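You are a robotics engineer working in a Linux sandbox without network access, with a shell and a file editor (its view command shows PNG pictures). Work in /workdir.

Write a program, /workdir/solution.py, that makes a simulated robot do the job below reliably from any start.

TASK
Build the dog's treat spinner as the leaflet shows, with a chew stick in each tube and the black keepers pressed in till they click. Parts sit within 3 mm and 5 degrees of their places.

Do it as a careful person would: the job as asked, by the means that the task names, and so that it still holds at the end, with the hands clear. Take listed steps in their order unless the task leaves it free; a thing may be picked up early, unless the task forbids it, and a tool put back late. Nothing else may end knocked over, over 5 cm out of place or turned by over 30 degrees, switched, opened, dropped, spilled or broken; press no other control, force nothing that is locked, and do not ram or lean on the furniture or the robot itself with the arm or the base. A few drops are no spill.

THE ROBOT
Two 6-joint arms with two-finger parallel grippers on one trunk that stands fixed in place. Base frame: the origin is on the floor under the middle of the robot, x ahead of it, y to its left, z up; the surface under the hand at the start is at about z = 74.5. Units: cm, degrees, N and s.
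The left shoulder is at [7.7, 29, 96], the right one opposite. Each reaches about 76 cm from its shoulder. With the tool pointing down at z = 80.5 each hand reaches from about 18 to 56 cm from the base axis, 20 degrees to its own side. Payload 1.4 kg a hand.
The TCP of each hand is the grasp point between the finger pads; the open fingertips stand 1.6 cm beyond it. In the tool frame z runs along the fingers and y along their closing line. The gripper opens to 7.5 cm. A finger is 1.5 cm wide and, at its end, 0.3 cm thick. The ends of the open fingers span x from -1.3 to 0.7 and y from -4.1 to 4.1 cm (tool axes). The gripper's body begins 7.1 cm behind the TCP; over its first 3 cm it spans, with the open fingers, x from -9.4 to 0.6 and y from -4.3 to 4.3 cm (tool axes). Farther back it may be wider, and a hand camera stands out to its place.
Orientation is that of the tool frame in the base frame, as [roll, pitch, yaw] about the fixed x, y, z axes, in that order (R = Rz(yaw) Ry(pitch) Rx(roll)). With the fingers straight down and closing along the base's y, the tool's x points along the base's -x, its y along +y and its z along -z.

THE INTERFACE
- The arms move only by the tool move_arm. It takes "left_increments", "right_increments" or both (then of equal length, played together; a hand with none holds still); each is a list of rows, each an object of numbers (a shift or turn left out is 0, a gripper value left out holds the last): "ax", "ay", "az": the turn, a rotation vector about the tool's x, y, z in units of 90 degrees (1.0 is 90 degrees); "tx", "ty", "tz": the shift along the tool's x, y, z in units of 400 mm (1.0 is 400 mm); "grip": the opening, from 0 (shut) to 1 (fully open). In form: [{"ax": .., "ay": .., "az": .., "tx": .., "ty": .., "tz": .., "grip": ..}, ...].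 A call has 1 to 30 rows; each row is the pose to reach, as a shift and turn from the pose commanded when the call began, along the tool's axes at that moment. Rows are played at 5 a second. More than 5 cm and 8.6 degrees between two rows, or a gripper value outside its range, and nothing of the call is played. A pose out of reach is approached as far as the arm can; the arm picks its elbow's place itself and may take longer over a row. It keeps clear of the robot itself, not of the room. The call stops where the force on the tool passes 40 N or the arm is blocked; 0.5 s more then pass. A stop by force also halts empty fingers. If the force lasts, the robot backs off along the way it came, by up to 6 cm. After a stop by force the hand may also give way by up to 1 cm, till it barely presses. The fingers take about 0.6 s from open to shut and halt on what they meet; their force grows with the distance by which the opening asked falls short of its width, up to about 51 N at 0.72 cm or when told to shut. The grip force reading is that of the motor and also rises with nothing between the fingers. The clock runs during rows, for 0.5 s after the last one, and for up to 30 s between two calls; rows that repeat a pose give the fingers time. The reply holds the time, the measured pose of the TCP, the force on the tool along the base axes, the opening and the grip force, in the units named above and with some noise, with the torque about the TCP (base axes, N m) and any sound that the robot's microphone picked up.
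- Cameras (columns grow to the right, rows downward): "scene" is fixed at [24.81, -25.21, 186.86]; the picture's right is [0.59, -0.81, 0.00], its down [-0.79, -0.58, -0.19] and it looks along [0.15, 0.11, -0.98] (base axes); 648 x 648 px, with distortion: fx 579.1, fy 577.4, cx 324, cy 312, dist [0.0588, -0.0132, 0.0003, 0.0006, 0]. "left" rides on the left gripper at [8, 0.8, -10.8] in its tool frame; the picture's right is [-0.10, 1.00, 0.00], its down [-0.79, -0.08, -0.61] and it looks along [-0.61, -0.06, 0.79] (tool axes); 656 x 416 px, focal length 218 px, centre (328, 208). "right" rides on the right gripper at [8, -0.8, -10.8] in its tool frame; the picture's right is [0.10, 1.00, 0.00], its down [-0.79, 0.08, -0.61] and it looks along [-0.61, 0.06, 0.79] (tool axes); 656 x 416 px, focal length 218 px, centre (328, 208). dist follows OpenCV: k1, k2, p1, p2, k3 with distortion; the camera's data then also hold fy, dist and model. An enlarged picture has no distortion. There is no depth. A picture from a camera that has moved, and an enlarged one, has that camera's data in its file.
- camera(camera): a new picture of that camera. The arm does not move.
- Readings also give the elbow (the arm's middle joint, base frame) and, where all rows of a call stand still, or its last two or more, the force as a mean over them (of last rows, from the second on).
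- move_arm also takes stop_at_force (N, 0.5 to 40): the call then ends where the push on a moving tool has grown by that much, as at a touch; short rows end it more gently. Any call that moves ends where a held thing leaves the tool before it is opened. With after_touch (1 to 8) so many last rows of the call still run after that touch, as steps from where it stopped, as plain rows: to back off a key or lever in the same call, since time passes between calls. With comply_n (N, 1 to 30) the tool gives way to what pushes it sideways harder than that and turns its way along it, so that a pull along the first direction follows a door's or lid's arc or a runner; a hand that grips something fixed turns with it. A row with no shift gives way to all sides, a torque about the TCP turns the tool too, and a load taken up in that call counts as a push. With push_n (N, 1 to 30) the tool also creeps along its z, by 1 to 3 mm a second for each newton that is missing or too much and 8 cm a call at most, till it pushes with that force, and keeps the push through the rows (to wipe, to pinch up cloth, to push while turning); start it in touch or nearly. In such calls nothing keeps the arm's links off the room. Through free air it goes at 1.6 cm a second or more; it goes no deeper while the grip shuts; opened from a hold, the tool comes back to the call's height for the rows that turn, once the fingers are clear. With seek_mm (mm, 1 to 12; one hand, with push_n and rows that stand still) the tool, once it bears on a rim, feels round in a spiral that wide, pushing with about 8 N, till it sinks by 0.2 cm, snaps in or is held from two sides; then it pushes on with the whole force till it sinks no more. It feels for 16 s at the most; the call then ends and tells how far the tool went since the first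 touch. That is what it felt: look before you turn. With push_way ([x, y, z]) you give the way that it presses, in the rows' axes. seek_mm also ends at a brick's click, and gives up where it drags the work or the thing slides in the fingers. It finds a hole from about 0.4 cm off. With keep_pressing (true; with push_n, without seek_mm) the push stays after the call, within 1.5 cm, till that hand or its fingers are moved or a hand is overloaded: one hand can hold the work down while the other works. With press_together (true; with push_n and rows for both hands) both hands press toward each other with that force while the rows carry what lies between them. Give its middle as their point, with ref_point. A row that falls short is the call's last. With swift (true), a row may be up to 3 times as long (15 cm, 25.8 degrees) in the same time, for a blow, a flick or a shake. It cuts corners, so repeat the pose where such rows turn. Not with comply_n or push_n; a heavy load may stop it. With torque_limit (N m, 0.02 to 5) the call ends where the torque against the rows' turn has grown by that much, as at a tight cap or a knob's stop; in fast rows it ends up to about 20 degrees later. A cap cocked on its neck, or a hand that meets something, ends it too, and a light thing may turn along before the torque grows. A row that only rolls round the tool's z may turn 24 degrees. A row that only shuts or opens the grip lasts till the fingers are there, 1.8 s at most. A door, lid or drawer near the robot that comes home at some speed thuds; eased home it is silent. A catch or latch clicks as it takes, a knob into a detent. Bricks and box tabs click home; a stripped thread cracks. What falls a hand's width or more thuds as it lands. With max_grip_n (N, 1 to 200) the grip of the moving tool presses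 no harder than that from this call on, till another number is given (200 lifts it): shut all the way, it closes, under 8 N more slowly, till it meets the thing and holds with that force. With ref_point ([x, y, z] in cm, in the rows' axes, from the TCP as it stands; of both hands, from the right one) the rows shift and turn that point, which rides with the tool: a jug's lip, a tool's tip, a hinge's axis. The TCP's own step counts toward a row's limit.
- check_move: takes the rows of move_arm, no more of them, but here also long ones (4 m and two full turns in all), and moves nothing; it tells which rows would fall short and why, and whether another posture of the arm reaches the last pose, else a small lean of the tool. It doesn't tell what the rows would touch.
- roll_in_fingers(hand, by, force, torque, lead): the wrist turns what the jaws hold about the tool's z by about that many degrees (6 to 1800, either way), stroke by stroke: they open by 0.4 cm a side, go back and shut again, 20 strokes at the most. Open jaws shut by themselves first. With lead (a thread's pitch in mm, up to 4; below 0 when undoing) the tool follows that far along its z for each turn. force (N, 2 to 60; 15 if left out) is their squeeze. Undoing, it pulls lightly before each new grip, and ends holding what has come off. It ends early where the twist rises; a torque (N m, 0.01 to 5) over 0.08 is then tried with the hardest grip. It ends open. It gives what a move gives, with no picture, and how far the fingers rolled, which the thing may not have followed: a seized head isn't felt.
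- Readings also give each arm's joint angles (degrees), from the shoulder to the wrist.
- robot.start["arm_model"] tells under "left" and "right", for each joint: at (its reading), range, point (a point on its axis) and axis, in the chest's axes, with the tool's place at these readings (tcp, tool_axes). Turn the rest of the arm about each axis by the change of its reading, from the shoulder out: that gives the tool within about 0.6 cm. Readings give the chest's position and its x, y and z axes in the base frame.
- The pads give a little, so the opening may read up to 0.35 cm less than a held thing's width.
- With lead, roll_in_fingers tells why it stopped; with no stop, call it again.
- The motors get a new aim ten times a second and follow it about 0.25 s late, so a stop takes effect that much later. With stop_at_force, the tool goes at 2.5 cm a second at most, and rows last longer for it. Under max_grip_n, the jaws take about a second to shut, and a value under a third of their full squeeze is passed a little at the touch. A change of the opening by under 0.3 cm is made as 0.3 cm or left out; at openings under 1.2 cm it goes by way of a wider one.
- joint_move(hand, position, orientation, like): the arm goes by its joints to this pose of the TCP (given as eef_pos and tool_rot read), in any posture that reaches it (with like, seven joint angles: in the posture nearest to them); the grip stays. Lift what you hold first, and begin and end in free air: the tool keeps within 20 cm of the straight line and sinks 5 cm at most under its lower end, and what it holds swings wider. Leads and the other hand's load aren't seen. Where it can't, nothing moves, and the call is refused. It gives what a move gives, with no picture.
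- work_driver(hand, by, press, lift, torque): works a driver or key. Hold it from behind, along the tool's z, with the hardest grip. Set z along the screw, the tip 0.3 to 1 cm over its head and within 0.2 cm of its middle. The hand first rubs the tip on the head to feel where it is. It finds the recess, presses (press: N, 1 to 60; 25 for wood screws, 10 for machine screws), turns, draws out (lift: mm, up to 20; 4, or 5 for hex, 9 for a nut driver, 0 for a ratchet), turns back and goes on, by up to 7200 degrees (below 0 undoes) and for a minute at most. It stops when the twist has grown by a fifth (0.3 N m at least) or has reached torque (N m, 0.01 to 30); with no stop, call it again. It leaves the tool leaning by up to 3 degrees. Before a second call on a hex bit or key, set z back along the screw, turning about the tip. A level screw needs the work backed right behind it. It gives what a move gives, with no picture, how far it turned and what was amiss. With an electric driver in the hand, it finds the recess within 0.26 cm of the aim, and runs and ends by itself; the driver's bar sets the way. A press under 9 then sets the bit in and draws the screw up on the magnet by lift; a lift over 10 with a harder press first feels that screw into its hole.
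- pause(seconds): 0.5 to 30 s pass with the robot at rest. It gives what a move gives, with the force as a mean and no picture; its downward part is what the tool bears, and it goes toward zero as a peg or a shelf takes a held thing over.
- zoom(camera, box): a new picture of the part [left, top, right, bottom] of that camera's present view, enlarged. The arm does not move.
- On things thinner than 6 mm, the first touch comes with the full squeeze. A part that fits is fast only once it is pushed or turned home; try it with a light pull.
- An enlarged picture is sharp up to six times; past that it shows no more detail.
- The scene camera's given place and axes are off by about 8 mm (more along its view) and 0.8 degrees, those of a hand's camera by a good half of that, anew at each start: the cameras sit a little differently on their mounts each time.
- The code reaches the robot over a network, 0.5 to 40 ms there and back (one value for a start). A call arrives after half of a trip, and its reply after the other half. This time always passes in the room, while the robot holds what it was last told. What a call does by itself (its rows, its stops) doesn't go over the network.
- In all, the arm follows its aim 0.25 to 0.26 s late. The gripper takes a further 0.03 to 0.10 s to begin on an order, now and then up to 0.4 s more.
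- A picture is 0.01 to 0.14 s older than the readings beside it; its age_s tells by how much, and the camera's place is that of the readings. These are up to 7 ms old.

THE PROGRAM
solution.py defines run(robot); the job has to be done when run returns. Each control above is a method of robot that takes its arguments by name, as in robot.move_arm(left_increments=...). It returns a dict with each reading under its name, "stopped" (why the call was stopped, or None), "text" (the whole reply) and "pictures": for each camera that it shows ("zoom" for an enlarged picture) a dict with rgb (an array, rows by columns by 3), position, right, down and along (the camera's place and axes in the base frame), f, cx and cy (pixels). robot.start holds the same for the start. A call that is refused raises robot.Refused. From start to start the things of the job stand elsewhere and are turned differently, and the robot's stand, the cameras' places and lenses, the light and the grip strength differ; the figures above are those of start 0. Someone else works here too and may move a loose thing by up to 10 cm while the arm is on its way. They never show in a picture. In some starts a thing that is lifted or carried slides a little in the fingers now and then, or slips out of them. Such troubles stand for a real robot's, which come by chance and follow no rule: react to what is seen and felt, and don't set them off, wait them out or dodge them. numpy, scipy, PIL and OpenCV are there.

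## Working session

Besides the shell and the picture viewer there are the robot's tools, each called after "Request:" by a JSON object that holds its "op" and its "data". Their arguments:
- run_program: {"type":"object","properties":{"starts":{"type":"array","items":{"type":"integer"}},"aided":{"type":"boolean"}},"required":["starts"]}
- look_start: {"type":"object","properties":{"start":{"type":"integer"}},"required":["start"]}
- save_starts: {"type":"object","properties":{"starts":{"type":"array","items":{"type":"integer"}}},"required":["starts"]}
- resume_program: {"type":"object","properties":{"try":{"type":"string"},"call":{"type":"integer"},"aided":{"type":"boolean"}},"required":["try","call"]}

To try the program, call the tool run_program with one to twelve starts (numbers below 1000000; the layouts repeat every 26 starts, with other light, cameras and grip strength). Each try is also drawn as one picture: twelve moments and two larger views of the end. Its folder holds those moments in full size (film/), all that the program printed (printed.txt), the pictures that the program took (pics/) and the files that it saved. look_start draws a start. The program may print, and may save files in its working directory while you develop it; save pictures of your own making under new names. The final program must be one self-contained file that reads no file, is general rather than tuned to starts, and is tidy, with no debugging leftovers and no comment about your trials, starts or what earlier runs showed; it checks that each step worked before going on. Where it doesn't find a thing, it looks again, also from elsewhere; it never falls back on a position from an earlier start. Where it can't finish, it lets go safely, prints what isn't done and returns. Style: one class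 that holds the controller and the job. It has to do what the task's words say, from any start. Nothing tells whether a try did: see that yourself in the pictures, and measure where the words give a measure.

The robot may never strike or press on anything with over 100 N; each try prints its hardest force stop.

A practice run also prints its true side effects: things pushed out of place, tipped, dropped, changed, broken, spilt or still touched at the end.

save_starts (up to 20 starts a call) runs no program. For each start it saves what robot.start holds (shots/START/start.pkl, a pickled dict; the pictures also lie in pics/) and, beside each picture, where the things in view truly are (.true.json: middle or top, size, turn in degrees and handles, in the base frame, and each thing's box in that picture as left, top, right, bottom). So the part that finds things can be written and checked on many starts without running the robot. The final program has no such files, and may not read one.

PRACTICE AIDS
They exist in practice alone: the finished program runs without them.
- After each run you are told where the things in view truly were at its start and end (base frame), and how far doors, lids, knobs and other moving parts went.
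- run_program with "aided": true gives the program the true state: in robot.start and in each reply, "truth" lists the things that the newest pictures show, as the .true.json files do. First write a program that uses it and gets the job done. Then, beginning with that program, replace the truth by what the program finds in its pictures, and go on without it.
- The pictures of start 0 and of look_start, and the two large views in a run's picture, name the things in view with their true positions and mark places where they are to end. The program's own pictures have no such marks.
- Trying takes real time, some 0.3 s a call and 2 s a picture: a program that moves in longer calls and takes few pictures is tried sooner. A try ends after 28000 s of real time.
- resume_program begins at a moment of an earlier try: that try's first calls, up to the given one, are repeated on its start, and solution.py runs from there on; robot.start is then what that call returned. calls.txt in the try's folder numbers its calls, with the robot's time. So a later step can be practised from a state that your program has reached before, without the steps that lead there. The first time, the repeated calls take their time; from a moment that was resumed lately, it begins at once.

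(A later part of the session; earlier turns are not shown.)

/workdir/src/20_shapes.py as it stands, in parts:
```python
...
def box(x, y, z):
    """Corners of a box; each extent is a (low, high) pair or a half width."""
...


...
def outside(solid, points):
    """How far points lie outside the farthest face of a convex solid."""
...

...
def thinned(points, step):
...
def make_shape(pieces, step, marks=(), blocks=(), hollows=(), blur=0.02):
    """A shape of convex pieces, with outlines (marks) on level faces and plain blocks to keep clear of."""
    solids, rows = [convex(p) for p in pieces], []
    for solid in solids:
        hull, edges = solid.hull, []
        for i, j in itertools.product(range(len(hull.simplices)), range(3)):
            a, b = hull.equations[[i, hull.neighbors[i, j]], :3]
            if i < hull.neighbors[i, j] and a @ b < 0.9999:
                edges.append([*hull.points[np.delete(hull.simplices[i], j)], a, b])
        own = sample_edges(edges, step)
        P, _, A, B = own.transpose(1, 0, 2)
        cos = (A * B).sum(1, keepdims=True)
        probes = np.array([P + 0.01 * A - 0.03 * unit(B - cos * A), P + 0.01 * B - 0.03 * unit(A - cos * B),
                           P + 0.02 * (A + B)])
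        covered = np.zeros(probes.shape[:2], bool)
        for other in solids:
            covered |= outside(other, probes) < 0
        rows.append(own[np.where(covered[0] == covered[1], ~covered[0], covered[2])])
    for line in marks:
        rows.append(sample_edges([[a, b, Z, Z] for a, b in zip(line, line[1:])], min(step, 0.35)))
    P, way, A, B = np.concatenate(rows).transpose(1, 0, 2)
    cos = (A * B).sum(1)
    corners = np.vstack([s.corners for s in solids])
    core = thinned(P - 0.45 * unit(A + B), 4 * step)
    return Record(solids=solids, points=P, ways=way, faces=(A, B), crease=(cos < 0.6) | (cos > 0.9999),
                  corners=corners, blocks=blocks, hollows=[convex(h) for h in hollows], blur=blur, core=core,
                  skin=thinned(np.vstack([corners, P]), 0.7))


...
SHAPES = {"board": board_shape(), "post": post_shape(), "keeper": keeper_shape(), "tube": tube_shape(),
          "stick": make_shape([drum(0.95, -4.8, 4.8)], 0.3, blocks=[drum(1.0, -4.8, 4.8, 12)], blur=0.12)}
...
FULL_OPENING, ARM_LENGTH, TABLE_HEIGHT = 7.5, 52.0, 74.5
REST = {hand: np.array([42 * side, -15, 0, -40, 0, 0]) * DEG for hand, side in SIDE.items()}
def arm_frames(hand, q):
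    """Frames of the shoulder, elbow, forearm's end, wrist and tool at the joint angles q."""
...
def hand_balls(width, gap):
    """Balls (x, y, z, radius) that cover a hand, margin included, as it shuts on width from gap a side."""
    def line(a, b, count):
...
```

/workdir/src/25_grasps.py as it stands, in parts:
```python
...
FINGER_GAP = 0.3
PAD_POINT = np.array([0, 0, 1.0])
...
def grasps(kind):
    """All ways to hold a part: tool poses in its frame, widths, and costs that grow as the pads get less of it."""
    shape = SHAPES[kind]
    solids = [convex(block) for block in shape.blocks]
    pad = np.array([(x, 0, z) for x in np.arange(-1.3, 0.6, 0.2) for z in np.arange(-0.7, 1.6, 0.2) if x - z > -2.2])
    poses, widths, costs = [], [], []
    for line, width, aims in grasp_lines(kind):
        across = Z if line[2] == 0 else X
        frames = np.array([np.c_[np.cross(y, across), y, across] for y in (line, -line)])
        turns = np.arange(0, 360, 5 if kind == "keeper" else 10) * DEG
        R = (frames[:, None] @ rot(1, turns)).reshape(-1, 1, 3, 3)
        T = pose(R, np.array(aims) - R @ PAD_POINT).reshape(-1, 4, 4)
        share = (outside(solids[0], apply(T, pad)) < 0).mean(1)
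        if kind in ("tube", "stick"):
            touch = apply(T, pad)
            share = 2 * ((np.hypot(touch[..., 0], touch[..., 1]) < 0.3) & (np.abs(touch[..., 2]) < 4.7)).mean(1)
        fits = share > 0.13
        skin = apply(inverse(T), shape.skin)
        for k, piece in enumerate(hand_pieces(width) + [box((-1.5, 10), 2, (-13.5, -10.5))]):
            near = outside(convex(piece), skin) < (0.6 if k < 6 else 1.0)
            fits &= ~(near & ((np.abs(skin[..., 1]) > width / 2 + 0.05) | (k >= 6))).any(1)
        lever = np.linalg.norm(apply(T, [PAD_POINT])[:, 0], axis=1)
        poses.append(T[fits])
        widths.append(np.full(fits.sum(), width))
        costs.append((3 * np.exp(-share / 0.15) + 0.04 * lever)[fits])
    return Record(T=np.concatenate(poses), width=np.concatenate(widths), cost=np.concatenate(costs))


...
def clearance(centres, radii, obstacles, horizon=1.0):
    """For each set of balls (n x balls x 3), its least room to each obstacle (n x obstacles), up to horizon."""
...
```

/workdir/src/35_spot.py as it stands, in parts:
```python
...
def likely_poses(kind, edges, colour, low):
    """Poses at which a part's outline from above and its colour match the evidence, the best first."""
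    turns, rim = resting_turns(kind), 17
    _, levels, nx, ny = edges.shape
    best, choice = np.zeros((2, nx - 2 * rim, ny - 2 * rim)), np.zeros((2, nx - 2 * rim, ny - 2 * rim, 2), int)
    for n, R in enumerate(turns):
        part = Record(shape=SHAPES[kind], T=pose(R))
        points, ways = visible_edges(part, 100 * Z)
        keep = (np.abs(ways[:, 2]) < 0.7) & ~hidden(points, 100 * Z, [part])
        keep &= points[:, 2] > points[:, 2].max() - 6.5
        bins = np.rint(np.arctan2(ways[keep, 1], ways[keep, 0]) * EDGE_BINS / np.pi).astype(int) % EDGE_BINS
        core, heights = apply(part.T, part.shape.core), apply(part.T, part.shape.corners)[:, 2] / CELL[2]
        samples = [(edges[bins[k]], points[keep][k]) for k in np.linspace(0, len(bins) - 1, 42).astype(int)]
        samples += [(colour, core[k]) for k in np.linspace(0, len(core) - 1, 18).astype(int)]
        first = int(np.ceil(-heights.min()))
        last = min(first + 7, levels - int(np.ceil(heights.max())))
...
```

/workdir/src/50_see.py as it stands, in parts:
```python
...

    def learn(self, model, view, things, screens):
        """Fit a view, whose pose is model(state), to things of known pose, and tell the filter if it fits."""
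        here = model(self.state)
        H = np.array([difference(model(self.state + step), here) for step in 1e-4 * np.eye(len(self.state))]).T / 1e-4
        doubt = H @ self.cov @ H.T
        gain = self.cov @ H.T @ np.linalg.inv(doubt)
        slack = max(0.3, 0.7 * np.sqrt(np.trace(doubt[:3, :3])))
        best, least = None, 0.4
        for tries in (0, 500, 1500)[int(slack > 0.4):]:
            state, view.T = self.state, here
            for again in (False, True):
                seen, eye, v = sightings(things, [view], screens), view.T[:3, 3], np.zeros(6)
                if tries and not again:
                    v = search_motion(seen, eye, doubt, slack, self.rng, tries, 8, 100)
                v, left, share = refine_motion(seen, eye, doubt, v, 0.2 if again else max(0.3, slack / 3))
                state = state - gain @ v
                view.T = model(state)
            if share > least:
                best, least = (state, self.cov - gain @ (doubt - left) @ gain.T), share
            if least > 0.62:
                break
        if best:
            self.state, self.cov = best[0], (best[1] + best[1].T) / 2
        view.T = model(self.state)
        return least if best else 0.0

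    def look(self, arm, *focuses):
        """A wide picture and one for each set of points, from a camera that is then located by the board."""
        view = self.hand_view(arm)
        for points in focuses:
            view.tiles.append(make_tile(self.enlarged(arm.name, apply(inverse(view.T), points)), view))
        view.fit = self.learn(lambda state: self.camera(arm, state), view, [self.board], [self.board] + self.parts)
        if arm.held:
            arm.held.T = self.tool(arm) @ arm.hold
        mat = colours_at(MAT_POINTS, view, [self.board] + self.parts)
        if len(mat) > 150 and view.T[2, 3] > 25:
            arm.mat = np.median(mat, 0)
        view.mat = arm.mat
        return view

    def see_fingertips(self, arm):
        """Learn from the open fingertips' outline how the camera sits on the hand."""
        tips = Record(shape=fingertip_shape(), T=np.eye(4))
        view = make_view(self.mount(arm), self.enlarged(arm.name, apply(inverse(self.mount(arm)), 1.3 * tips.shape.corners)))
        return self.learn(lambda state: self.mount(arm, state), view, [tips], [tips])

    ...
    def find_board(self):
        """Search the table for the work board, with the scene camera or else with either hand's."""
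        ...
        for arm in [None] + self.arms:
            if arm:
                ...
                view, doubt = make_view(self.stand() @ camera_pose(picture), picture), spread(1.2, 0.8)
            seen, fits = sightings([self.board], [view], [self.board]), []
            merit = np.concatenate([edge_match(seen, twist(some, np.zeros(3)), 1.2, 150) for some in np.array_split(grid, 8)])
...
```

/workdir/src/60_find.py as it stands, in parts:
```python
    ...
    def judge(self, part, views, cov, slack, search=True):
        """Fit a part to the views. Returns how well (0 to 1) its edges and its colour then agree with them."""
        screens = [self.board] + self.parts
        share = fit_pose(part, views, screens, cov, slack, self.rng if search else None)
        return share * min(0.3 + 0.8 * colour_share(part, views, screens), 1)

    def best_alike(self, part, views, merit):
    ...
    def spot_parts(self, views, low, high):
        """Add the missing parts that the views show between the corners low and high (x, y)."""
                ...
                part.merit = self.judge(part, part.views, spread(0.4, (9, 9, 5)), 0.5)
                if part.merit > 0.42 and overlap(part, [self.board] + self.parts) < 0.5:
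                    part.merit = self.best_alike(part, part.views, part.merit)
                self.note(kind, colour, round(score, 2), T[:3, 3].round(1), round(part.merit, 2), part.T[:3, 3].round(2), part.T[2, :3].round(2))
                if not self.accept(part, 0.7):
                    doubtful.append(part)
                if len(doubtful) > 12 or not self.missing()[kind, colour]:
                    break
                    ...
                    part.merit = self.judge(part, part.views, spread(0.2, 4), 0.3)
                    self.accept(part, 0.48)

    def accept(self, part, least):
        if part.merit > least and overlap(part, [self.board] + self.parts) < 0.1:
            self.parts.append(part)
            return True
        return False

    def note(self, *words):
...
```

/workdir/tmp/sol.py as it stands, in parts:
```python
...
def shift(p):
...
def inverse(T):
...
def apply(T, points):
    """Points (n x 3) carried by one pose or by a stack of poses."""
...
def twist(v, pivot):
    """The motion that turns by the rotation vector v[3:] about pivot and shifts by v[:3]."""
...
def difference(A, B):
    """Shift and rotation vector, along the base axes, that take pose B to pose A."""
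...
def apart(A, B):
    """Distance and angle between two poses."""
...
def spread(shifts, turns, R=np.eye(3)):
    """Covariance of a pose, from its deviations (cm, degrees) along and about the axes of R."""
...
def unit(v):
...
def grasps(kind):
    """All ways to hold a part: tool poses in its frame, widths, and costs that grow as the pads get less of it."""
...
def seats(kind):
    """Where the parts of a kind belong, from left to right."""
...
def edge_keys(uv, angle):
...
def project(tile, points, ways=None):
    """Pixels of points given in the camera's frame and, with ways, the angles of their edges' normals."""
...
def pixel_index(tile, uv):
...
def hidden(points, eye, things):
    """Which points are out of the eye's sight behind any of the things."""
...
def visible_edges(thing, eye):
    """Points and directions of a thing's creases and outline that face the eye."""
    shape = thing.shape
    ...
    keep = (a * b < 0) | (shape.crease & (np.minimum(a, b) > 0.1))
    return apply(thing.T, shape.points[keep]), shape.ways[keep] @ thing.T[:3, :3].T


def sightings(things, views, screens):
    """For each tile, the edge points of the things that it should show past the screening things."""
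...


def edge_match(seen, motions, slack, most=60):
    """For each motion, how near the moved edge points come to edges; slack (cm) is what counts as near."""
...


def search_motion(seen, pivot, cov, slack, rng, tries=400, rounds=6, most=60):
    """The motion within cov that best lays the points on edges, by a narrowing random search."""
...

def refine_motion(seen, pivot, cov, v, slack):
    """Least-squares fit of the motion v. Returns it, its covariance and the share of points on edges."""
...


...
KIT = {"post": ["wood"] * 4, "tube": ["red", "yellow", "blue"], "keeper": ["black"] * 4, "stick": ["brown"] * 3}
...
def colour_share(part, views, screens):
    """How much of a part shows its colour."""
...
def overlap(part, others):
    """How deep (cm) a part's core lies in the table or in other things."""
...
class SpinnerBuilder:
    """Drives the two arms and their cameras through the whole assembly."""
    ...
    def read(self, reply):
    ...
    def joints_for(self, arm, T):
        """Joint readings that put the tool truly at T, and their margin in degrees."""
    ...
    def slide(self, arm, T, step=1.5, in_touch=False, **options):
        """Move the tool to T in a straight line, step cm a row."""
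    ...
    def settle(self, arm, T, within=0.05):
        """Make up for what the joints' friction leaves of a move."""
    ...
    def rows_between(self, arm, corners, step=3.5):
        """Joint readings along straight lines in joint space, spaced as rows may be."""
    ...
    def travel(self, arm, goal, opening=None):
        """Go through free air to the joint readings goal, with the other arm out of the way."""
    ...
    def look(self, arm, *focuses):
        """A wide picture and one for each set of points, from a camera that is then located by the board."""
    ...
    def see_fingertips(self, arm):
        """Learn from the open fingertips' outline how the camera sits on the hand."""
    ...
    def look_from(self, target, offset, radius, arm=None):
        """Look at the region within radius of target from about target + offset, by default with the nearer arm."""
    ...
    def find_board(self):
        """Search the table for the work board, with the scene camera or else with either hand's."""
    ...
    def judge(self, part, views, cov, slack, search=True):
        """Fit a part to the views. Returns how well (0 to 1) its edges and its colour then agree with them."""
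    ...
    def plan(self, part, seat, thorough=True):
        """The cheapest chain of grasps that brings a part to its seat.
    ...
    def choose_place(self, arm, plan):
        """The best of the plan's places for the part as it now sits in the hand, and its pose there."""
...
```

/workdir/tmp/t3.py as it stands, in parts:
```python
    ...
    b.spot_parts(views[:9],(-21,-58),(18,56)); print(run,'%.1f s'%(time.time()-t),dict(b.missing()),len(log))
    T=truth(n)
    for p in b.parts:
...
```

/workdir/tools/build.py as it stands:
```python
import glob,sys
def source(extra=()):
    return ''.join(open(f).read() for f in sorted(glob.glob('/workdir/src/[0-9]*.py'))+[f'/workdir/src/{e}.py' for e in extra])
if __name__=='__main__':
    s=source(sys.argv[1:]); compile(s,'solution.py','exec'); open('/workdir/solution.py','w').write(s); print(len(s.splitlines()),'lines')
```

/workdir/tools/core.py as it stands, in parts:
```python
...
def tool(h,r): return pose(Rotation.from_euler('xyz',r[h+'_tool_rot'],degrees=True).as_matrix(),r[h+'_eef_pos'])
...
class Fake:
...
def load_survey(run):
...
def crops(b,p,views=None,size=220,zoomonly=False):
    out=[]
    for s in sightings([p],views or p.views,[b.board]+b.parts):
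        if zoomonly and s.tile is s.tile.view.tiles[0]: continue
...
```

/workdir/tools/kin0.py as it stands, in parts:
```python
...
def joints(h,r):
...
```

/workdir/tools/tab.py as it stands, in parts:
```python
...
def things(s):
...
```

View /workdir/tmp/a.png

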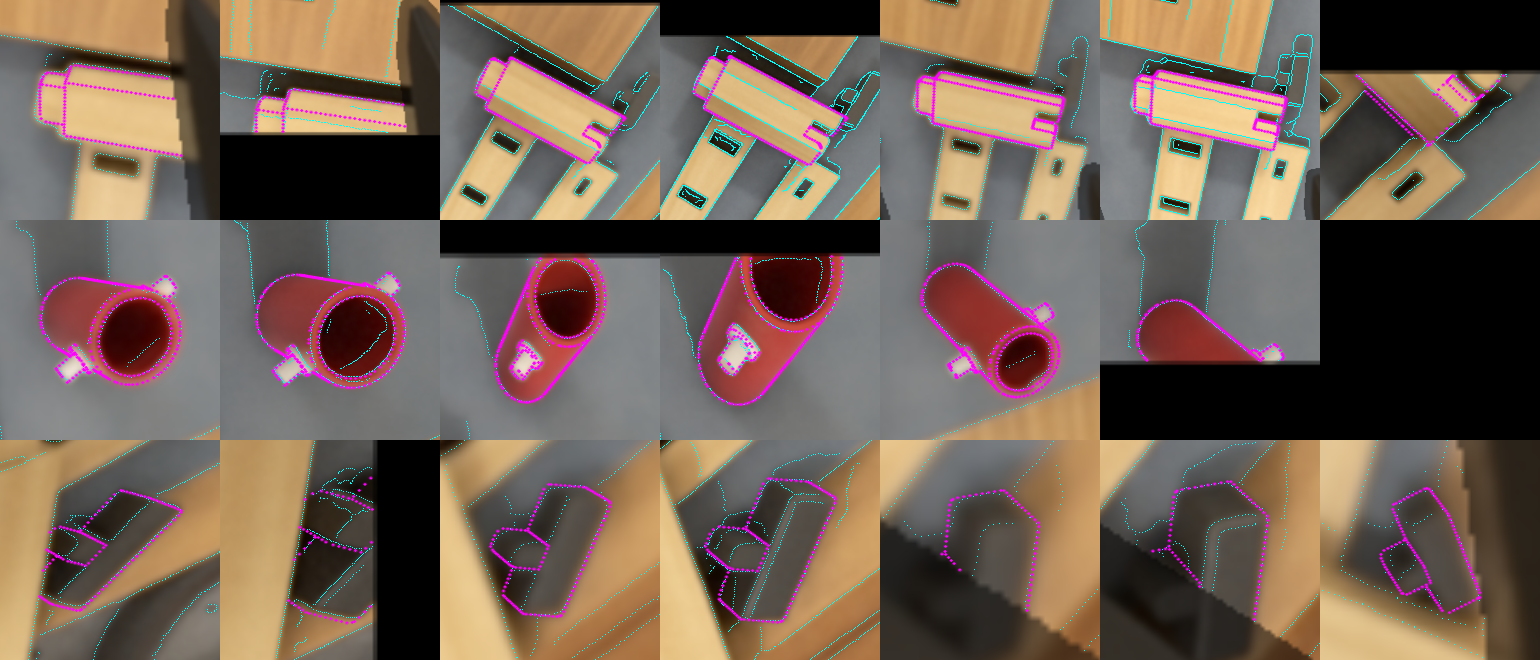

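```bash
cd /workdir; python3 - <<'E'
s=open('/workdir/src/30_vision.py').read()
s=s.replace('''    """Points and directions of a thing's creases and outline that face the eye."""''','''    """Points and directions of a thing's edges that face the eye, and which of them form its outline."""''')
s=s.replace("shape.ways[keep] @ thing.T[:3, :3].T\n","shape.ways[keep] @ thing.T[:3, :3].T, (a * b < 0)[keep]\n")
a=s.index("def sightings"); b=s.index("def edge_match")
s=s[:a]+'''def sightings(thing, views, screens):
    """For each tile, the edge points of a thing that it should show past the screening things."""
    found, screens = [], [thing] + [other for other in screens if other is not thing]
    for view in views:
        points, ways, outline = visible_edges(thing, view.T[:3, 3])
        local = apply(inverse(view.T), points)
        shown = np.array([tile.free[pixel_index(tile, project(tile, local))] > 0 for tile in view.tiles])
        k = np.flatnonzero(shown.any(0))
        shown[:, k[hidden(points[k], view.T[:3, 3], screens)]] = False
        shown[0] &= ~shown[1:].any(0)
        found += [Record(tile=tile, points=points[s], ways=ways[s], outline=outline[s], blur=thing.shape.blur)
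                  for tile, s in zip(view.tiles, shown) if s.sum() > 5]
    return found


'''+s[b:]
a=s.index("def refine_motion")
s=s[:a]+'''def nearest_edges(tile, uv, angle, limit):
    """How many pixels, along its normal, each edge point lies from a like edge (at most limit)."""
    k = tile.tree.query(edge_keys(uv, angle), distance_upper_bound=limit.max() + 2)[1].clip(max=len(tile.edges))
    offset = tile.tree.data[k, :2] - uv
    return np.clip(offset[:, 0] * np.cos(angle) + offset[:, 1] * np.sin(angle), -limit, limit)


def refine_motion(seen, pivot, cov, v, slack):
    """Least-squares fit of the motion v. Returns it and its covariance."""
    stiffness = np.linalg.inv(cov)
    for width in (slack, slack, slack / 2, slack / 2, slack / 4, slack / 8, 0, 0):
        normal, pull, motion = stiffness.copy(), -stiffness @ v, twist(v, pivot)
        for s in seen:
            tile, R = s.tile, s.tile.view.T[:3, :3]
            points = apply(motion, s.points)
            local = (points - tile.view.T[:3, 3]) @ R
            uv, angle = project(tile, local, s.ways @ motion[:3, :3].T @ R)
            scale = tile.f / np.maximum(local[:, 2], 5)
            limit = 1.5 + (width + s.blur) * scale
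            miss = nearest_edges(tile, uv, angle, limit)
            across = np.c_[np.cos(angle), np.sin(angle)]
            slope = np.c_[across, -(across * (uv - tile.centre)).sum(1) / tile.f] @ R.T * scale[:, None]
            J = np.c_[slope, np.cross(points - pivot - v[:3], slope)]
            weight = (1 - (miss / limit) ** 2) ** 2 / (1.2 ** 2 + (3 * s.blur * scale) ** 2)
            normal += (J.T * weight) @ J
            pull += J.T @ (weight * miss)
        v = v + np.linalg.solve(normal, pull)
    return v, np.linalg.inv(normal)


def edge_share(seen):
    """The share of edge points that lie on edges, beyond what clutter explains. Creases may well not show."""
    found, wanted = 0.0, 8.0
    for s in seen:
        local = apply(inverse(s.tile.view.T), s.points)
        uv, angle = project(s.tile, local, s.ways @ s.tile.view.T[:3, :3])
        limit = 1.1 + s.blur * s.tile.f / np.maximum(local[:, 2], 5)
        aside = np.c_[np.cos(angle), np.sin(angle)] * (2 + 2 * limit[:, None])
        before, hit, after = (np.abs(nearest_edges(s.tile, uv + k * aside, angle, limit)) < limit for k in (-1, 0, 1))
        chance = 0.35 * (before.sum() + after.sum())
        found += hit.sum() - chance
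        wanted += np.where(hit | s.outline, 1, 0.35).sum() - chance
    return max(found, 0) / max(wanted, 8)


def fit_pose(thing, views, screens, cov, slack, rng=None, tries=300):
    """Move a thing, within cov, to where the views show it (with rng: by a search). Returns its edge share there."""
    start, pivot, v = thing.T, thing.T[:3, 3], np.zeros(6)
    for searching in [True] * bool(rng) + [False, False]:
        seen, back = sightings(thing, views, screens), inverse(twist(v, pivot))
        for s in seen:
            s.points, s.ways = apply(back, s.points), s.ways @ back[:3, :3].T
        if searching:
            v = search_motion(seen, pivot, cov, slack, rng, tries)
        else:
            v = refine_motion(seen, pivot, cov, v, slack)[0]
        thing.T, slack = twist(v, pivot) @ start, slack / 2
    return edge_share(sightings(thing, views, screens))


'''
open('/workdir/src/30_vision.py','w').write(s)
s=open('/workdir/src/35_spot.py').read()
s=s.replace("points, ways = visible_edges","points, ways, _ = visible_edges")
open('/workdir/src/35_spot.py','w').write(s)
s=open('/workdir/src/50_see.py').read()
s=s.replace("def learn(self, model, view, things, screens):","def learn(self, model, view, thing, screens):").replace("to things of known pose","to a thing of known pose").replace("sightings(things, [view]","sightings(thing, [view]")
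s=s.replace("v, left, share = refine_motion","v, left = refine_motion").replace('''            if share > least:
                best, least = (state''','''            share = edge_share(sightings(thing, [view], screens))
            if share > least:
                best, least = (state''')
s=s.replace("view, [self.board], [self.board] + self.parts)","view, self.board, self.parts)").replace("view, [tips], [tips])","view, tips, [])").replace("sightings([self.board], [view], [self.board])","sightings(self.board, [view], [])")
open('/workdir/src/50_see.py','w').write(s)
E
sed -i 's/sightings(\[p\],/sightings(p,/' tools/core.py
sed -i "s/    T=truth(n)/    T=truth(n); print('   ',*['%s %.2f\/%.1f'%(p.kind[0],p.merit,overlap(p,[b.board]+[o for o in b.parts if o is not p])) for p in b.parts])/" tmp/t3.py
python3 tmp/t3.py 008_start0 008_start2;  python3 tmp/t1.py | cut -c1-70 | tail -26 | paste - -
```

```text
008_start0 15.6 s {} 26
    p 0.92/-0.2 p 0.92/-0.3 p 0.84/-0.4 p 0.94/-0.2 t 0.80/-1.0 t 0.86/-0.1 t 0.89/-0.3 k 0.83/-0.3 k 0.87/-0.3 k 0.85/-0.3 k 0.58/-0.0 s 0.96/-0.2 s 0.94/-0.1 s 0.96/-0.2
   keeper 0.58 [-12.29  20.71   2.03] [0.21 0.01 0.73] 0 26.9
   false [('keeper', 0.51, [5.0, -14.0, -0.0]), ('keeper', 0.78, [-12.0, 20.0, 0.0])]
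008_start2 15.9 s {} 26
    p 0.89/-0.3 p 0.89/-0.3 p 0.85/-0.4 p 0.68/0.0 t 0.87/-0.4 t 0.93/-0.3 t 0.77/-0.3 k 0.84/-0.2 k 0.84/-0.1 k 0.90/-0.3 k 0.72/-0.2 s 0.86/-0.2 s 0.92/-0.3 s 0.95/-0.2
   post 0.68 [-5.29 17.02  1.76] [-0.09  0.02 -0.04] 90 90.1
   tube 0.87 [  3.76 -31.29   4.99] [-0.04  0.01  0.29] 0 0.5
   keeper 0.72 [-17.27  32.12   0.8 ] [ 0.03  0.02 -0.1 ] 108 108.4
   false [('post', 0.53, [-4.0, 33.0, 2.0]), ('post', 0.55, [-22.0, -45.0, -1.0]), ('post', 0.54, [-13.0, 27.0, 1.0])]
0 True [-1.36  0.12] 0.3 [0.67 0.41 0.67 0.08 0.33 0.35] 0.5 radial	1 True [ 0.21 -0.01] -0.3 [0.73 0.49 0.73 0.13 0.44 0.14] 0.5 radial
2 True [-0.17 -0.17] 0.7 [0.87 0.54 0.18 0.56 0.87 0.23] 0.5 radial	3 True [-0.89  0.62] 0.2 [0.73 0.42 0.43 0.36 0.34 0.15] 0.4 radial
4 True [-0.31 -0.8 ] -0.3 [0.78 0.78 0.78 0.42 0.28 0.13] 0.5 radial	5 True [0.97 0.03] 0.7 [0.84 0.5  0.14 0.49 0.28 0.1 ] 0.5 radial
6 True [ 0.54 -0.36] 0.0 [0.65 0.4  0.26 0.23 0.41 0.24] 0.5 radial	7 True [-1.06  2.01] 0.3 [0.83 0.14 0.51 0.52 0.26 0.16] 0.5 radial
8 True [-0.69  1.01] 0.8 [0.9  0.6  0.9  0.54 0.5  0.33] 0.5 radial	9 True [0.42 0.66] -0.2 [0.95 0.58 0.95 0.19 0.46 0.46] 0.5 radial
10 True [1.35 0.96] 0.2 [0.79 0.47 0.45 0.21 0.42 0.1 ] 0.5 radial	11 True [ 0.53 -0.82] -0.6 [0.68 0.1  0.37 0.47 0.17 0.13] 0.5 radial
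12 True [-0.71 -0.34] -0.3 [0.8  0.53 0.2  0.56 0.09 0.2 ] 0.5 radial	13 True [1.47 0.23] -0.3 [0.78 0.78 0.78 0.24 0.26 0.78] 0.5 radial
14 True [ 0.43 -1.61] -0.3 [0.75 0.48 0.75 0.43 0.75 0.16] 0.5 radial	15 True [-1.45  0.32] 0.8 [0.57 0.35 0.12 0.08 0.12 0.06] 0.5 radial
16 True [0.97 1.02] 0.8 [0.74 0.41 0.38 0.48 0.15 0.38] 0.5 radial	17 True [-0.63  1.23] 0.2 [0.75 0.23 0.24 0.34 0.4  0.13] 0.5 radial
18 True [-0.87 -0.88] -0.4 [0.8  0.53 0.53 0.18 0.12 0.13] 0.5 radial	19 True [2.23 1.44] 0.5 [0.7  0.47 0.45 0.12 0.35 0.17] 0.5 radial
20 True [ 0.73 -0.19] 0.7 [0.74 0.5  0.42 0.09 0.1  0.1 ] 0.5 radial	21 True [-1.02 -1.62] 0.2 [0.85 0.48 0.85 0.16 0.84 0.39] 0.7 radial
22 True [0.01 0.13] 0.1 [0.93 0.29 0.12 0.59 0.56 0.27] 0.6 radial	23 True [-0.18  0.38] -0.1 [0.75 0.54 0.75 0.24 0.29 0.75] 0.7 radial
24 True [-0.12 -0.33] -0.7 [0.85 0.57 0.51 0.55 0.46 0.18] 0.7 radial	25 True [-0.97  1.36] 0.9 [0.75 0.75 0.75 0.28 0.56 0.44] 0.7 radial
```

```bash
cd /workdir; python3 - <<'E'
s=open('/workdir/src/20_shapes.py').read()
s=s.replace('''    core = thinned(P - 0.45 * unit(A + B), 4 * step)
''','''    core = P - 0.45 * unit(A + B)
    core = thinned(core[np.min([outside(solid, core) for solid in solids], 0) < -0.2], 4 * step)
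''')
open('/workdir/src/20_shapes.py','w').write(s)
s=open('/workdir/src/60_find.py').read()
s=s.replace('''        screens = [self.board] + self.parts
        share = fit_pose(part, views, screens, cov, slack, self.rng if search else None)
        return share * min(0.3 + 0.8 * colour_share(part, views, screens), 1)
''','''        others = [self.board] + [other for other in self.parts if other is not part]
        share = fit_pose(part, views, others, cov, slack, self.rng if search else None)
        return share * min(0.3 + 0.8 * colour_share(part, views, others), 1) * np.clip(1 - 1.5 * overlap(part, others), 0, 1)
''')
s=s.replace("its edges and its colour then agree with them","its edges, its colour and the room for it then agree")
s=s.replace("if part.merit > 0.42 and overlap(part, [self.board] + self.parts) < 0.5:","if part.merit > 0.35:")
s=s.replace('''                if not self.accept(part, 0.7):
                    doubtful.append(part)
''','''                (self.parts if part.merit > 0.72 else doubtful).append(part)
''')
s=s.replace('''                    self.accept(part, 0.48)

    def accept(self, part, least):
        if part.merit > least and overlap(part, [self.board] + self.parts) < 0.1:
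            self.parts.append(part)
            return True
        return False
''','''                    if part.merit > 0.5:
                        self.parts.append(part)
''')
open('/workdir/src/60_find.py','w').write(s)
E
python3 tmp/t3.py 008_start0 008_start2
cat > tmp/t4.py <<'E'
import sys,time; sys.path.insert(0,'tools')
from core import *
for run in sys.argv[1:]:
    b,views,n=load_survey(run); b.spot_parts(views[:9],(-21,-58),(18,56))
    pickle.dump((b.state,[(p.kind,p.colour,p.T) for p in b.parts]),open(f'tmp/world{n}.pkl','wb'))
E
python3 tmp/t4.py 008_start0 008_start2
cat > tmp/t5.py <<'E'
import sys,time; sys.path.insert(0,'tools')
from core import *
def desc(T): return 'z%s y%s'%(T[:3,2].round(1),T[:3,1].round(1))
for k in KIT: t=time.time(); print(k,len(grasps(k).T),'%.1f'%(time.time()-t))
for n in map(int,sys.argv[1:]):
    b=SpinnerBuilder(Fake(n)); b.state,W=pickle.load(open(f'tmp/world{n}.pkl','rb'))
    b.parts=[Record(kind=k,colour=c,T=T,shape=SHAPES[k],seat=None,failed=[]) for k,c,T in W]
    for p in b.parts[:4]:
        for s in b.seats['post'][::3]:
            t=time.time(); pl=b.plan(p,s)
            print(p.T[:3,3],s.T[1,3],'%.1fs'%(time.time()-t),pl and (pl.arm.name,round(float(pl.cost),1),float(pl.width),desc(p.T@pl.grasp),len(pl.places)))
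E
python3 tmp/t5.py 0 2
```

```text
008_start0 11.1 s {} 15
    p 0.92/-0.2 p 0.92/-0.3 p 0.84/-0.4 p 0.94/-0.2 t 0.80/-1.0 t 0.86/-0.3 t 0.90/-0.5 k 0.83/-0.3 k 0.87/-0.3 k 0.85/-0.1 k 0.85/-0.3 s 0.96/-0.2 s 0.95/-0.2 s 0.96/-0.2
   keeper 0.85 [-12.49  20.63   1.28] [ 0.01 -0.07 -0.02] 0 10.8
   false []
008_start2 12.7 s {} 38
    p 0.89/-0.3 p 0.89/-0.3 p 0.85/-0.4 p 0.66/0.0 t 0.87/-0.5 t 0.93/-0.4 t 0.77/-0.4 k 0.84/-0.3 k 0.84/-0.2 k 0.90/-0.3 k 0.72/-0.2 s 0.86/-0.2 s 0.92/-0.3 s 0.95/-0.2
   post 0.66 [-5.29 17.02  1.76] [-0.09  0.02 -0.04] 90 90.1
   tube 0.87 [  3.76 -31.29   4.99] [-0.04  0.01  0.29] 0 0.5
   keeper 0.72 [-17.27  32.13   0.8 ] [ 0.03  0.03 -0.1 ] 108 108.5
   false []
post 1835 0.3
tube 2317 1.1
keeper 7016 0.4
stick 2931 0.5
[ 0.73 28.92  0.86] 9.3 0.8s ('left', 9.9, 4.0, 'z[ 0. -0. -1.] y[-1.   0.1 -0. ]', 91)
[ 0.73 28.92  0.86] -9.3 0.0s ('left', 5.7, 4.0, 'z[ 0.  -0.2 -1. ] y[-1.   0.1 -0. ]', 1)
[ 3.05 39.9   0.9 ] 9.3 0.8s ('left', 8.7, 4.0, 'z[ 0.3 -0.2 -0.9] y[ 0.6  0.8 -0. ]', 91)
[ 3.05 39.9   0.9 ] -9.3 0.8s ('left', 8.8, 4.0, 'z[ 0.3 -0.2 -0.9] y[ 0.6  0.8 -0. ]', 91)
[-16.4   27.51   1.41] 9.3 0.9s ('left', 8.6, 4.0, 'z[ 0.6  0.  -0.8] y[-0.  1. -0.]', 91)
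[-16.4   27.51   1.41] -9.3 0.8s ('left', 8.7, 4.0, 'z[ 0.6  0.  -0.8] y[-0.  1. -0.]', 91)
[ 3.41 16.3   6.15] 9.3 0.0s ('left', 4.0, 1.8, 'z[ 0.8  0.1 -0.6] y[-0.1  1.  -0. ]', 1)
[ 3.41 16.3   6.15] -9.3 0.0s ('right', 4.0, 1.8, 'z[ 0.9  0.1 -0.5] y[-0.1  1.  -0. ]', 1)
[ 3.89 38.92  0.97] 9.3 0.0s None
[ 3.89 38.92  0.97] -9.3 0.0s None
[-11.68  42.13   0.61] 9.3 0.4s ('left', 10.6, 4.0, 'z[ 0.8 -0.1 -0.6] y[-0.   1.  -0.3]', 101)
[-11.68  42.13   0.61] -9.3 0.5s ('left', 9.6, 4.0, 'z[ 0.3 -0.2 -0.9] y[-0.   1.  -0.3]', 101)
[-15.97  35.86   1.61] 9.3 0.5s ('left', 14.7, 4.0, 'z[ 0.8 -0.2 -0.5] y[0.3 1.  0.1]', 101)
[-15.97  35.86   1.61] -9.3 0.6s ('left', 9.4, 4.0, 'z[ 0.8 -0.2 -0.5] y[0.3 1.  0.1]', 101)
[-5.29 17.02  1.76] 9.3 0.6s ('left', 14.7, 4.0, 'z[ 0.8 -0.2 -0.6] y[-0.   1.  -0.3]', 101)
[-5.29 17.02  1.76] -9.3 0.6s ('left', 9.4, 4.0, 'z[ 0.8 -0.2 -0.6] y[-0.   1.  -0.3]', 101)
```

```bash
cd /workdir; python3 - <<'E'
s=open('/workdir/src/25_grasps.py').read()
s=s.replace('''        lever = np''','''        if kind == "tube" and abs(line[1]) > 0.6:
            fits &= (apply(T, [PAD_POINT])[:, 0, 2] > 2.5) & (T[:, 2, 2] < 0)
        lever = np''')
open('/workdir/src/25_grasps.py','w').write(s)
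E
cat > src/80_act.py <<'E'
    # ------------------------------------------------------------ handling parts

    def around(self, part, T=None, margin=1.5):
        return apply(part.T if T is None else T, box(*(np.abs(part.shape.corners).max(0) + margin)))

    def track(self, part, view):
        """Follow a loose part in a new view. Returns whether it is still about where it was."""
        start = part.T
        for cov, slack, search in ((spread((0.2, 0.2, 0.05), (1, 1, 3)), 0.25, False), (spread(0.5, 8), 0.6, True)):
            part.T = start
            merit = self.judge(part, [view], cov, slack, search)
            self.note("track", part.kind, round(merit, 2), difference(part.T, start) * [1, 1, 1, 57, 57, 57])
            if merit > 0.55:
                return True
        part.T = start
        return False

    def see_hold(self, arm, *focuses):
        """Look at how the held part sits in the fingers. Returns whether it is there."""
        part = arm.held
        view = self.look(arm, self.around(part), *focuses)
        T, best, least = self.tool(arm), None, 0.4
        for shifts, turns, rng in (((0.15, 0.05, 0.15), (1, 3, 1), None), ((0.8, 0.1, 0.8), (3, 15, 3), self.rng)):
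            part.T = T @ arm.hold
            share = fit_pose(part, [view], [self.board] + self.parts, spread(shifts, turns, T[:3, :3]), 2 * shifts[0], rng)
            self.note("hold", round(view.fit, 2), round(share, 2), difference(inverse(T) @ part.T, arm.hold) * [1, 1, 1, 57, 57, 57])
            if share > least:
                best, least = inverse(T) @ part.T, share
            if share > 0.65:
                break
        if best is not None:
            arm.hold = best
        part.T = T @ arm.hold
        return best is not None

    def roomy_gap(self, arm, T, width, part):
        """How far each finger may stand off a part at the tool pose T."""
        obstacles = self.obstacles(part)
        for gap in (1.0, 0.7, 0.45):
            balls = hand_balls(round(float(width), 1), gap + 0.15)
            if clearance(apply(T[None], balls[:, :3]), balls[:, 3], obstacles).min() > 0:
                return gap
        return FINGER_GAP

    def pick(self, plan):
        """Grasp the plan's part and lift it. Returns whether it is then held."""
        arm, part = plan.arm, plan.part
        T = part.T @ plan.grasp
        above = shift(3.5 * unit(Z - T[2, 1] * T[:3, 1]))
        part.failed.append((arm, T))
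        if not self.travel(arm, self.joints_for(arm, above @ T)[0], min(plan.width + 4, FULL_OPENING)):
            return False
        if not self.track(part, self.look(arm, self.around(part))):
            self.lose(part)
            return False
        T = part.T @ plan.grasp
        self.grip(arm, plan.width + 2 * self.roomy_gap(arm, T, plan.width, part))
        self.settle(arm, above @ T, 0.1)
        self.slide(arm, T, stop_at_force=25)
        self.settle(arm, T, 0.1)
        self.grip(arm, 0, max_grip_n=self.GRIP_FORCE[part.kind])
        if abs(arm.opening + 0.15 - plan.width) < 0.45:
            arm.held, arm.hold = part, inverse(plan.grasp)
        else:
            self.grip(arm, plan.width + 1)
        self.slide(arm, above @ T)
        if arm.held and self.see_hold(arm):
            part.failed.pop()
            return True
        return False

    def lose(self, part):
        self.note("LOST", part.kind)
        raise SystemExit

    def put(self, plan):
        """Bring the held part to the best of the plan's places and let go there."""
        arm, part = plan.arm, plan.part
        spot, goal = self.choose_place(arm, plan)
        self.note("put", spot.seat, goal[:3, 3], goal[:3, 2])

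        def tool_at(offset):
            return shift(offset) @ goal @ inverse(arm.hold)

        if not self.travel(arm, self.joints_for(arm, tool_at(spot.way))[0]):
            return False
        self.see_hold(arm)
        if spot.way[0]:
            self.slide(arm, tool_at(spot.way * Z))
        near = (max(spot.entry, spot.proud) + 0.4) * Z
        for _ in range(3):
            self.settle(arm, tool_at(near))
            self.see_hold(arm)
            if apart(tool_at(near), self.tool(arm))[0] < 0.08:
                break
        self.slide(arm, tool_at((spot.proud - 0.3 * bool(spot.entry)) * Z), 0.3, stop_at_force=30)
        self.see_hold(arm)
        self.note("in", difference(part.T, goal) * [1, 1, 1, 57, 57, 57])
        T = self.tool(arm)
        self.slide(arm, T, in_touch=True)
        self.grip(arm, plan.width + 2 * self.roomy_gap(arm, T, plan.width, part))
        arm.held = None
        self.slide(arm, shift(3.5 * Z) @ T, in_touch=True)
        self.track(part, self.look(arm, self.around(part)))
        self.note("rests", difference(part.T, goal) * [1, 1, 1, 57, 57, 57])
        if spot.seat:
            part.seat, spot.part = spot, part
        return True

E
cat > src/dev.py <<'E'
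import pickle, time, traceback
np.set_printoptions(precision=2, suppress=True, linewidth=200, legacy='1.25')
_mt = make_tile
def make_tile(picture, view):
    t = _mt(picture, view); t.picture = picture; return t
class Spy:
    def __init__(s, robot, b=None): s.r = robot; s.start = robot.start; s.Refused = robot.Refused; s.n = 0; s.truth = None
    def __getattr__(s, name):
        def f(**k):
            s.n += 1; r = getattr(s.r, name)(**k)
            if 'truth' in r and r['truth']: s.truth = r['truth']
            return r
        return f
class Dev(SpinnerBuilder):
    out = open('log.txt', 'w', buffering=1)
    def note(self, *w): print(self.robot.n, *w, file=self.out)
    def extra(self):
        r = self.reply; return [r['stopped'] or ''] + [l for l in r['text'].splitlines() if not l.startswith(('left_', 'right_', 'time', 'chest'))]
    def drive(self, arm, joints, opening=None, in_touch=False, **o):
        ok = super().drive(arm, joints, opening, in_touch, **o)
        self.note('  drive', arm.name[0], len(joints), 't%.0f' % self.reply['time'], self.tool(arm)[:3, 3], 'err', difference(arm.reading, arm_frames(arm.name, np.array(joints[-1]))[-1]) * [1, 1, 1, 57, 57, 57], 'F', arm.force, *self.extra())
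        return ok
    def grip(self, arm, opening, **o):
        super().grip(arm, opening, **o); self.note('  grip', opening, arm.opening, self.reply[arm.name + '_grasp_force'], 'F', arm.force, *self.extra())
def run(robot):
    b = Dev(Spy(robot))
    try:
        for arm in b.arms:
            b.drive(arm, b.rows_between(arm, [arm.q, REST[arm.name]]))
        b.find_board(); views = []
        for k, y in enumerate(range(48, -49, -12)):
            views.append(b.look_from(np.array([-4, y, 1.]), (6 * (-1) ** k, 0, 38), 15))
            if y in (24, -24): b.see_fingertips(b.arms[y < 0])
        pickle.dump((b.state, b.cov, [(v.T, v.blinds, [t.picture for t in v.tiles]) for v in views]), open('survey.pkl', 'wb'))
        b.spot_parts(views, (-21, -58), (18, 56))
        for kind in KIT:
            for k, seat in list(enumerate(b.seats[kind]))[::-1]:
                for _ in range(4):
                    if seat.part: break
                    plans = [b.plan(p, seat) for p in b.parts if p.kind == kind and not p.seat and p.colour == KIT[kind][k]]
                    plan = min([p for p in plans if p], key=lambda p: p.cost); T = plan.part.T @ plan.grasp
                    b.note('PLAN', kind, k, plan.arm.name, round(plan.cost, 1), plan.width, plan.part.T[:3, 3], 'z', T[:3, 2], 'x', T[:3, 0], apply(plan.grasp, [PAD_POINT]))
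                    if not (b.pick(plan) and b.put(plan)): raise SystemExit
    except BaseException:
        b.note(traceback.format_exc())
E
python3 tools/build.py dev
```

```text
1379 lines
```

Request:
{"op": "run_program", "data": {"starts": [0], "aided": true}}

```text
start 0: the program ran to its end; ended at 483 s after 459 calls; force stops 0; side effects: none; picture: runs/009_start0/film.png
truly, at the start (base frame, cm): forked post middle [54.1, 8.8, 81.5], turned 98.0 degrees; forked post middle [34.3, 20.0, 76.7], turned 0.0 degrees; forked post middle [51.4, 21.4, 76.2], turned 82.0 degrees; forked post middle [53.7, 32.4, 76.2], turned -122.0 degrees; treat tube middle [44.7, -54.8, 76.4], turned -13.0 degrees; chew stick middle [38.2, -28.5, 80.1], turned -90.0 degrees; treat tube middle [53.7, -30.2, 80.0], turned -141.0 degrees; chew stick middle [38.2, -35.5, 80.1], turned -90.0 degrees; treat tube middle [52.7, -38.9, 80.0], turned 133.0 degrees; chew stick middle [38.2, -42.5, 80.1], turned -90.0 degrees; axle keeper middle [32.9, 34.9, 75.7], turned 100.0 degrees; axle keeper middle [35.6, 5.3, 76.2], turned 93.0 degrees; axle keeper middle [57.5, 12.2, 76.2], turned -69.0 degrees; axle keeper middle [38.2, 13.2, 76.6], turned -90.0 degrees; spinner base middle [50.7, -7.5, 76.4], turned -90.0 degrees; spinner work board middle [50.7, -7.5, 75.9], turned -90.0 degrees
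truly, at the end (base frame, cm): forked post middle [50.7, -16.8, 82.1], turned 89.0 degrees; forked post middle [50.7, -4.4, 82.1], turned -90.0 degrees; forked post middle [50.7, -10.6, 82.1], turned -90.0 degrees; forked post middle [50.7, 1.8, 82.1], turned -90.0 degrees; treat tube middle [50.7, -1.3, 84.6], turned 90.0 degrees; chew stick middle [38.2, -28.5, 80.1], turned -90.0 degrees; treat tube middle [50.7, -7.5, 84.6], turned -90.0 degrees; chew stick middle [38.2, -35.5, 80.1], turned -90.0 degrees; treat tube middle [50.7, -13.7, 84.6], turned -90.0 degrees; chew stick middle [38.2, -42.5, 80.1], turned -90.0 degrees; axle keeper middle [32.9, 34.9, 75.7], turned 100.0 degrees; axle keeper middle [50.7, -16.5, 88.6], turned -91.0 degrees; axle keeper middle [50.7, -10.6, 88.6], turned -88.0 degrees; axle keeper middle [38.2, 13.2, 76.6], turned -90.0 degrees; spinner base middle [50.7, -7.5, 76.4], turned -90.0 degrees; spinner work board middle [50.7, -7.5, 75.9], turned -90.0 degrees
```

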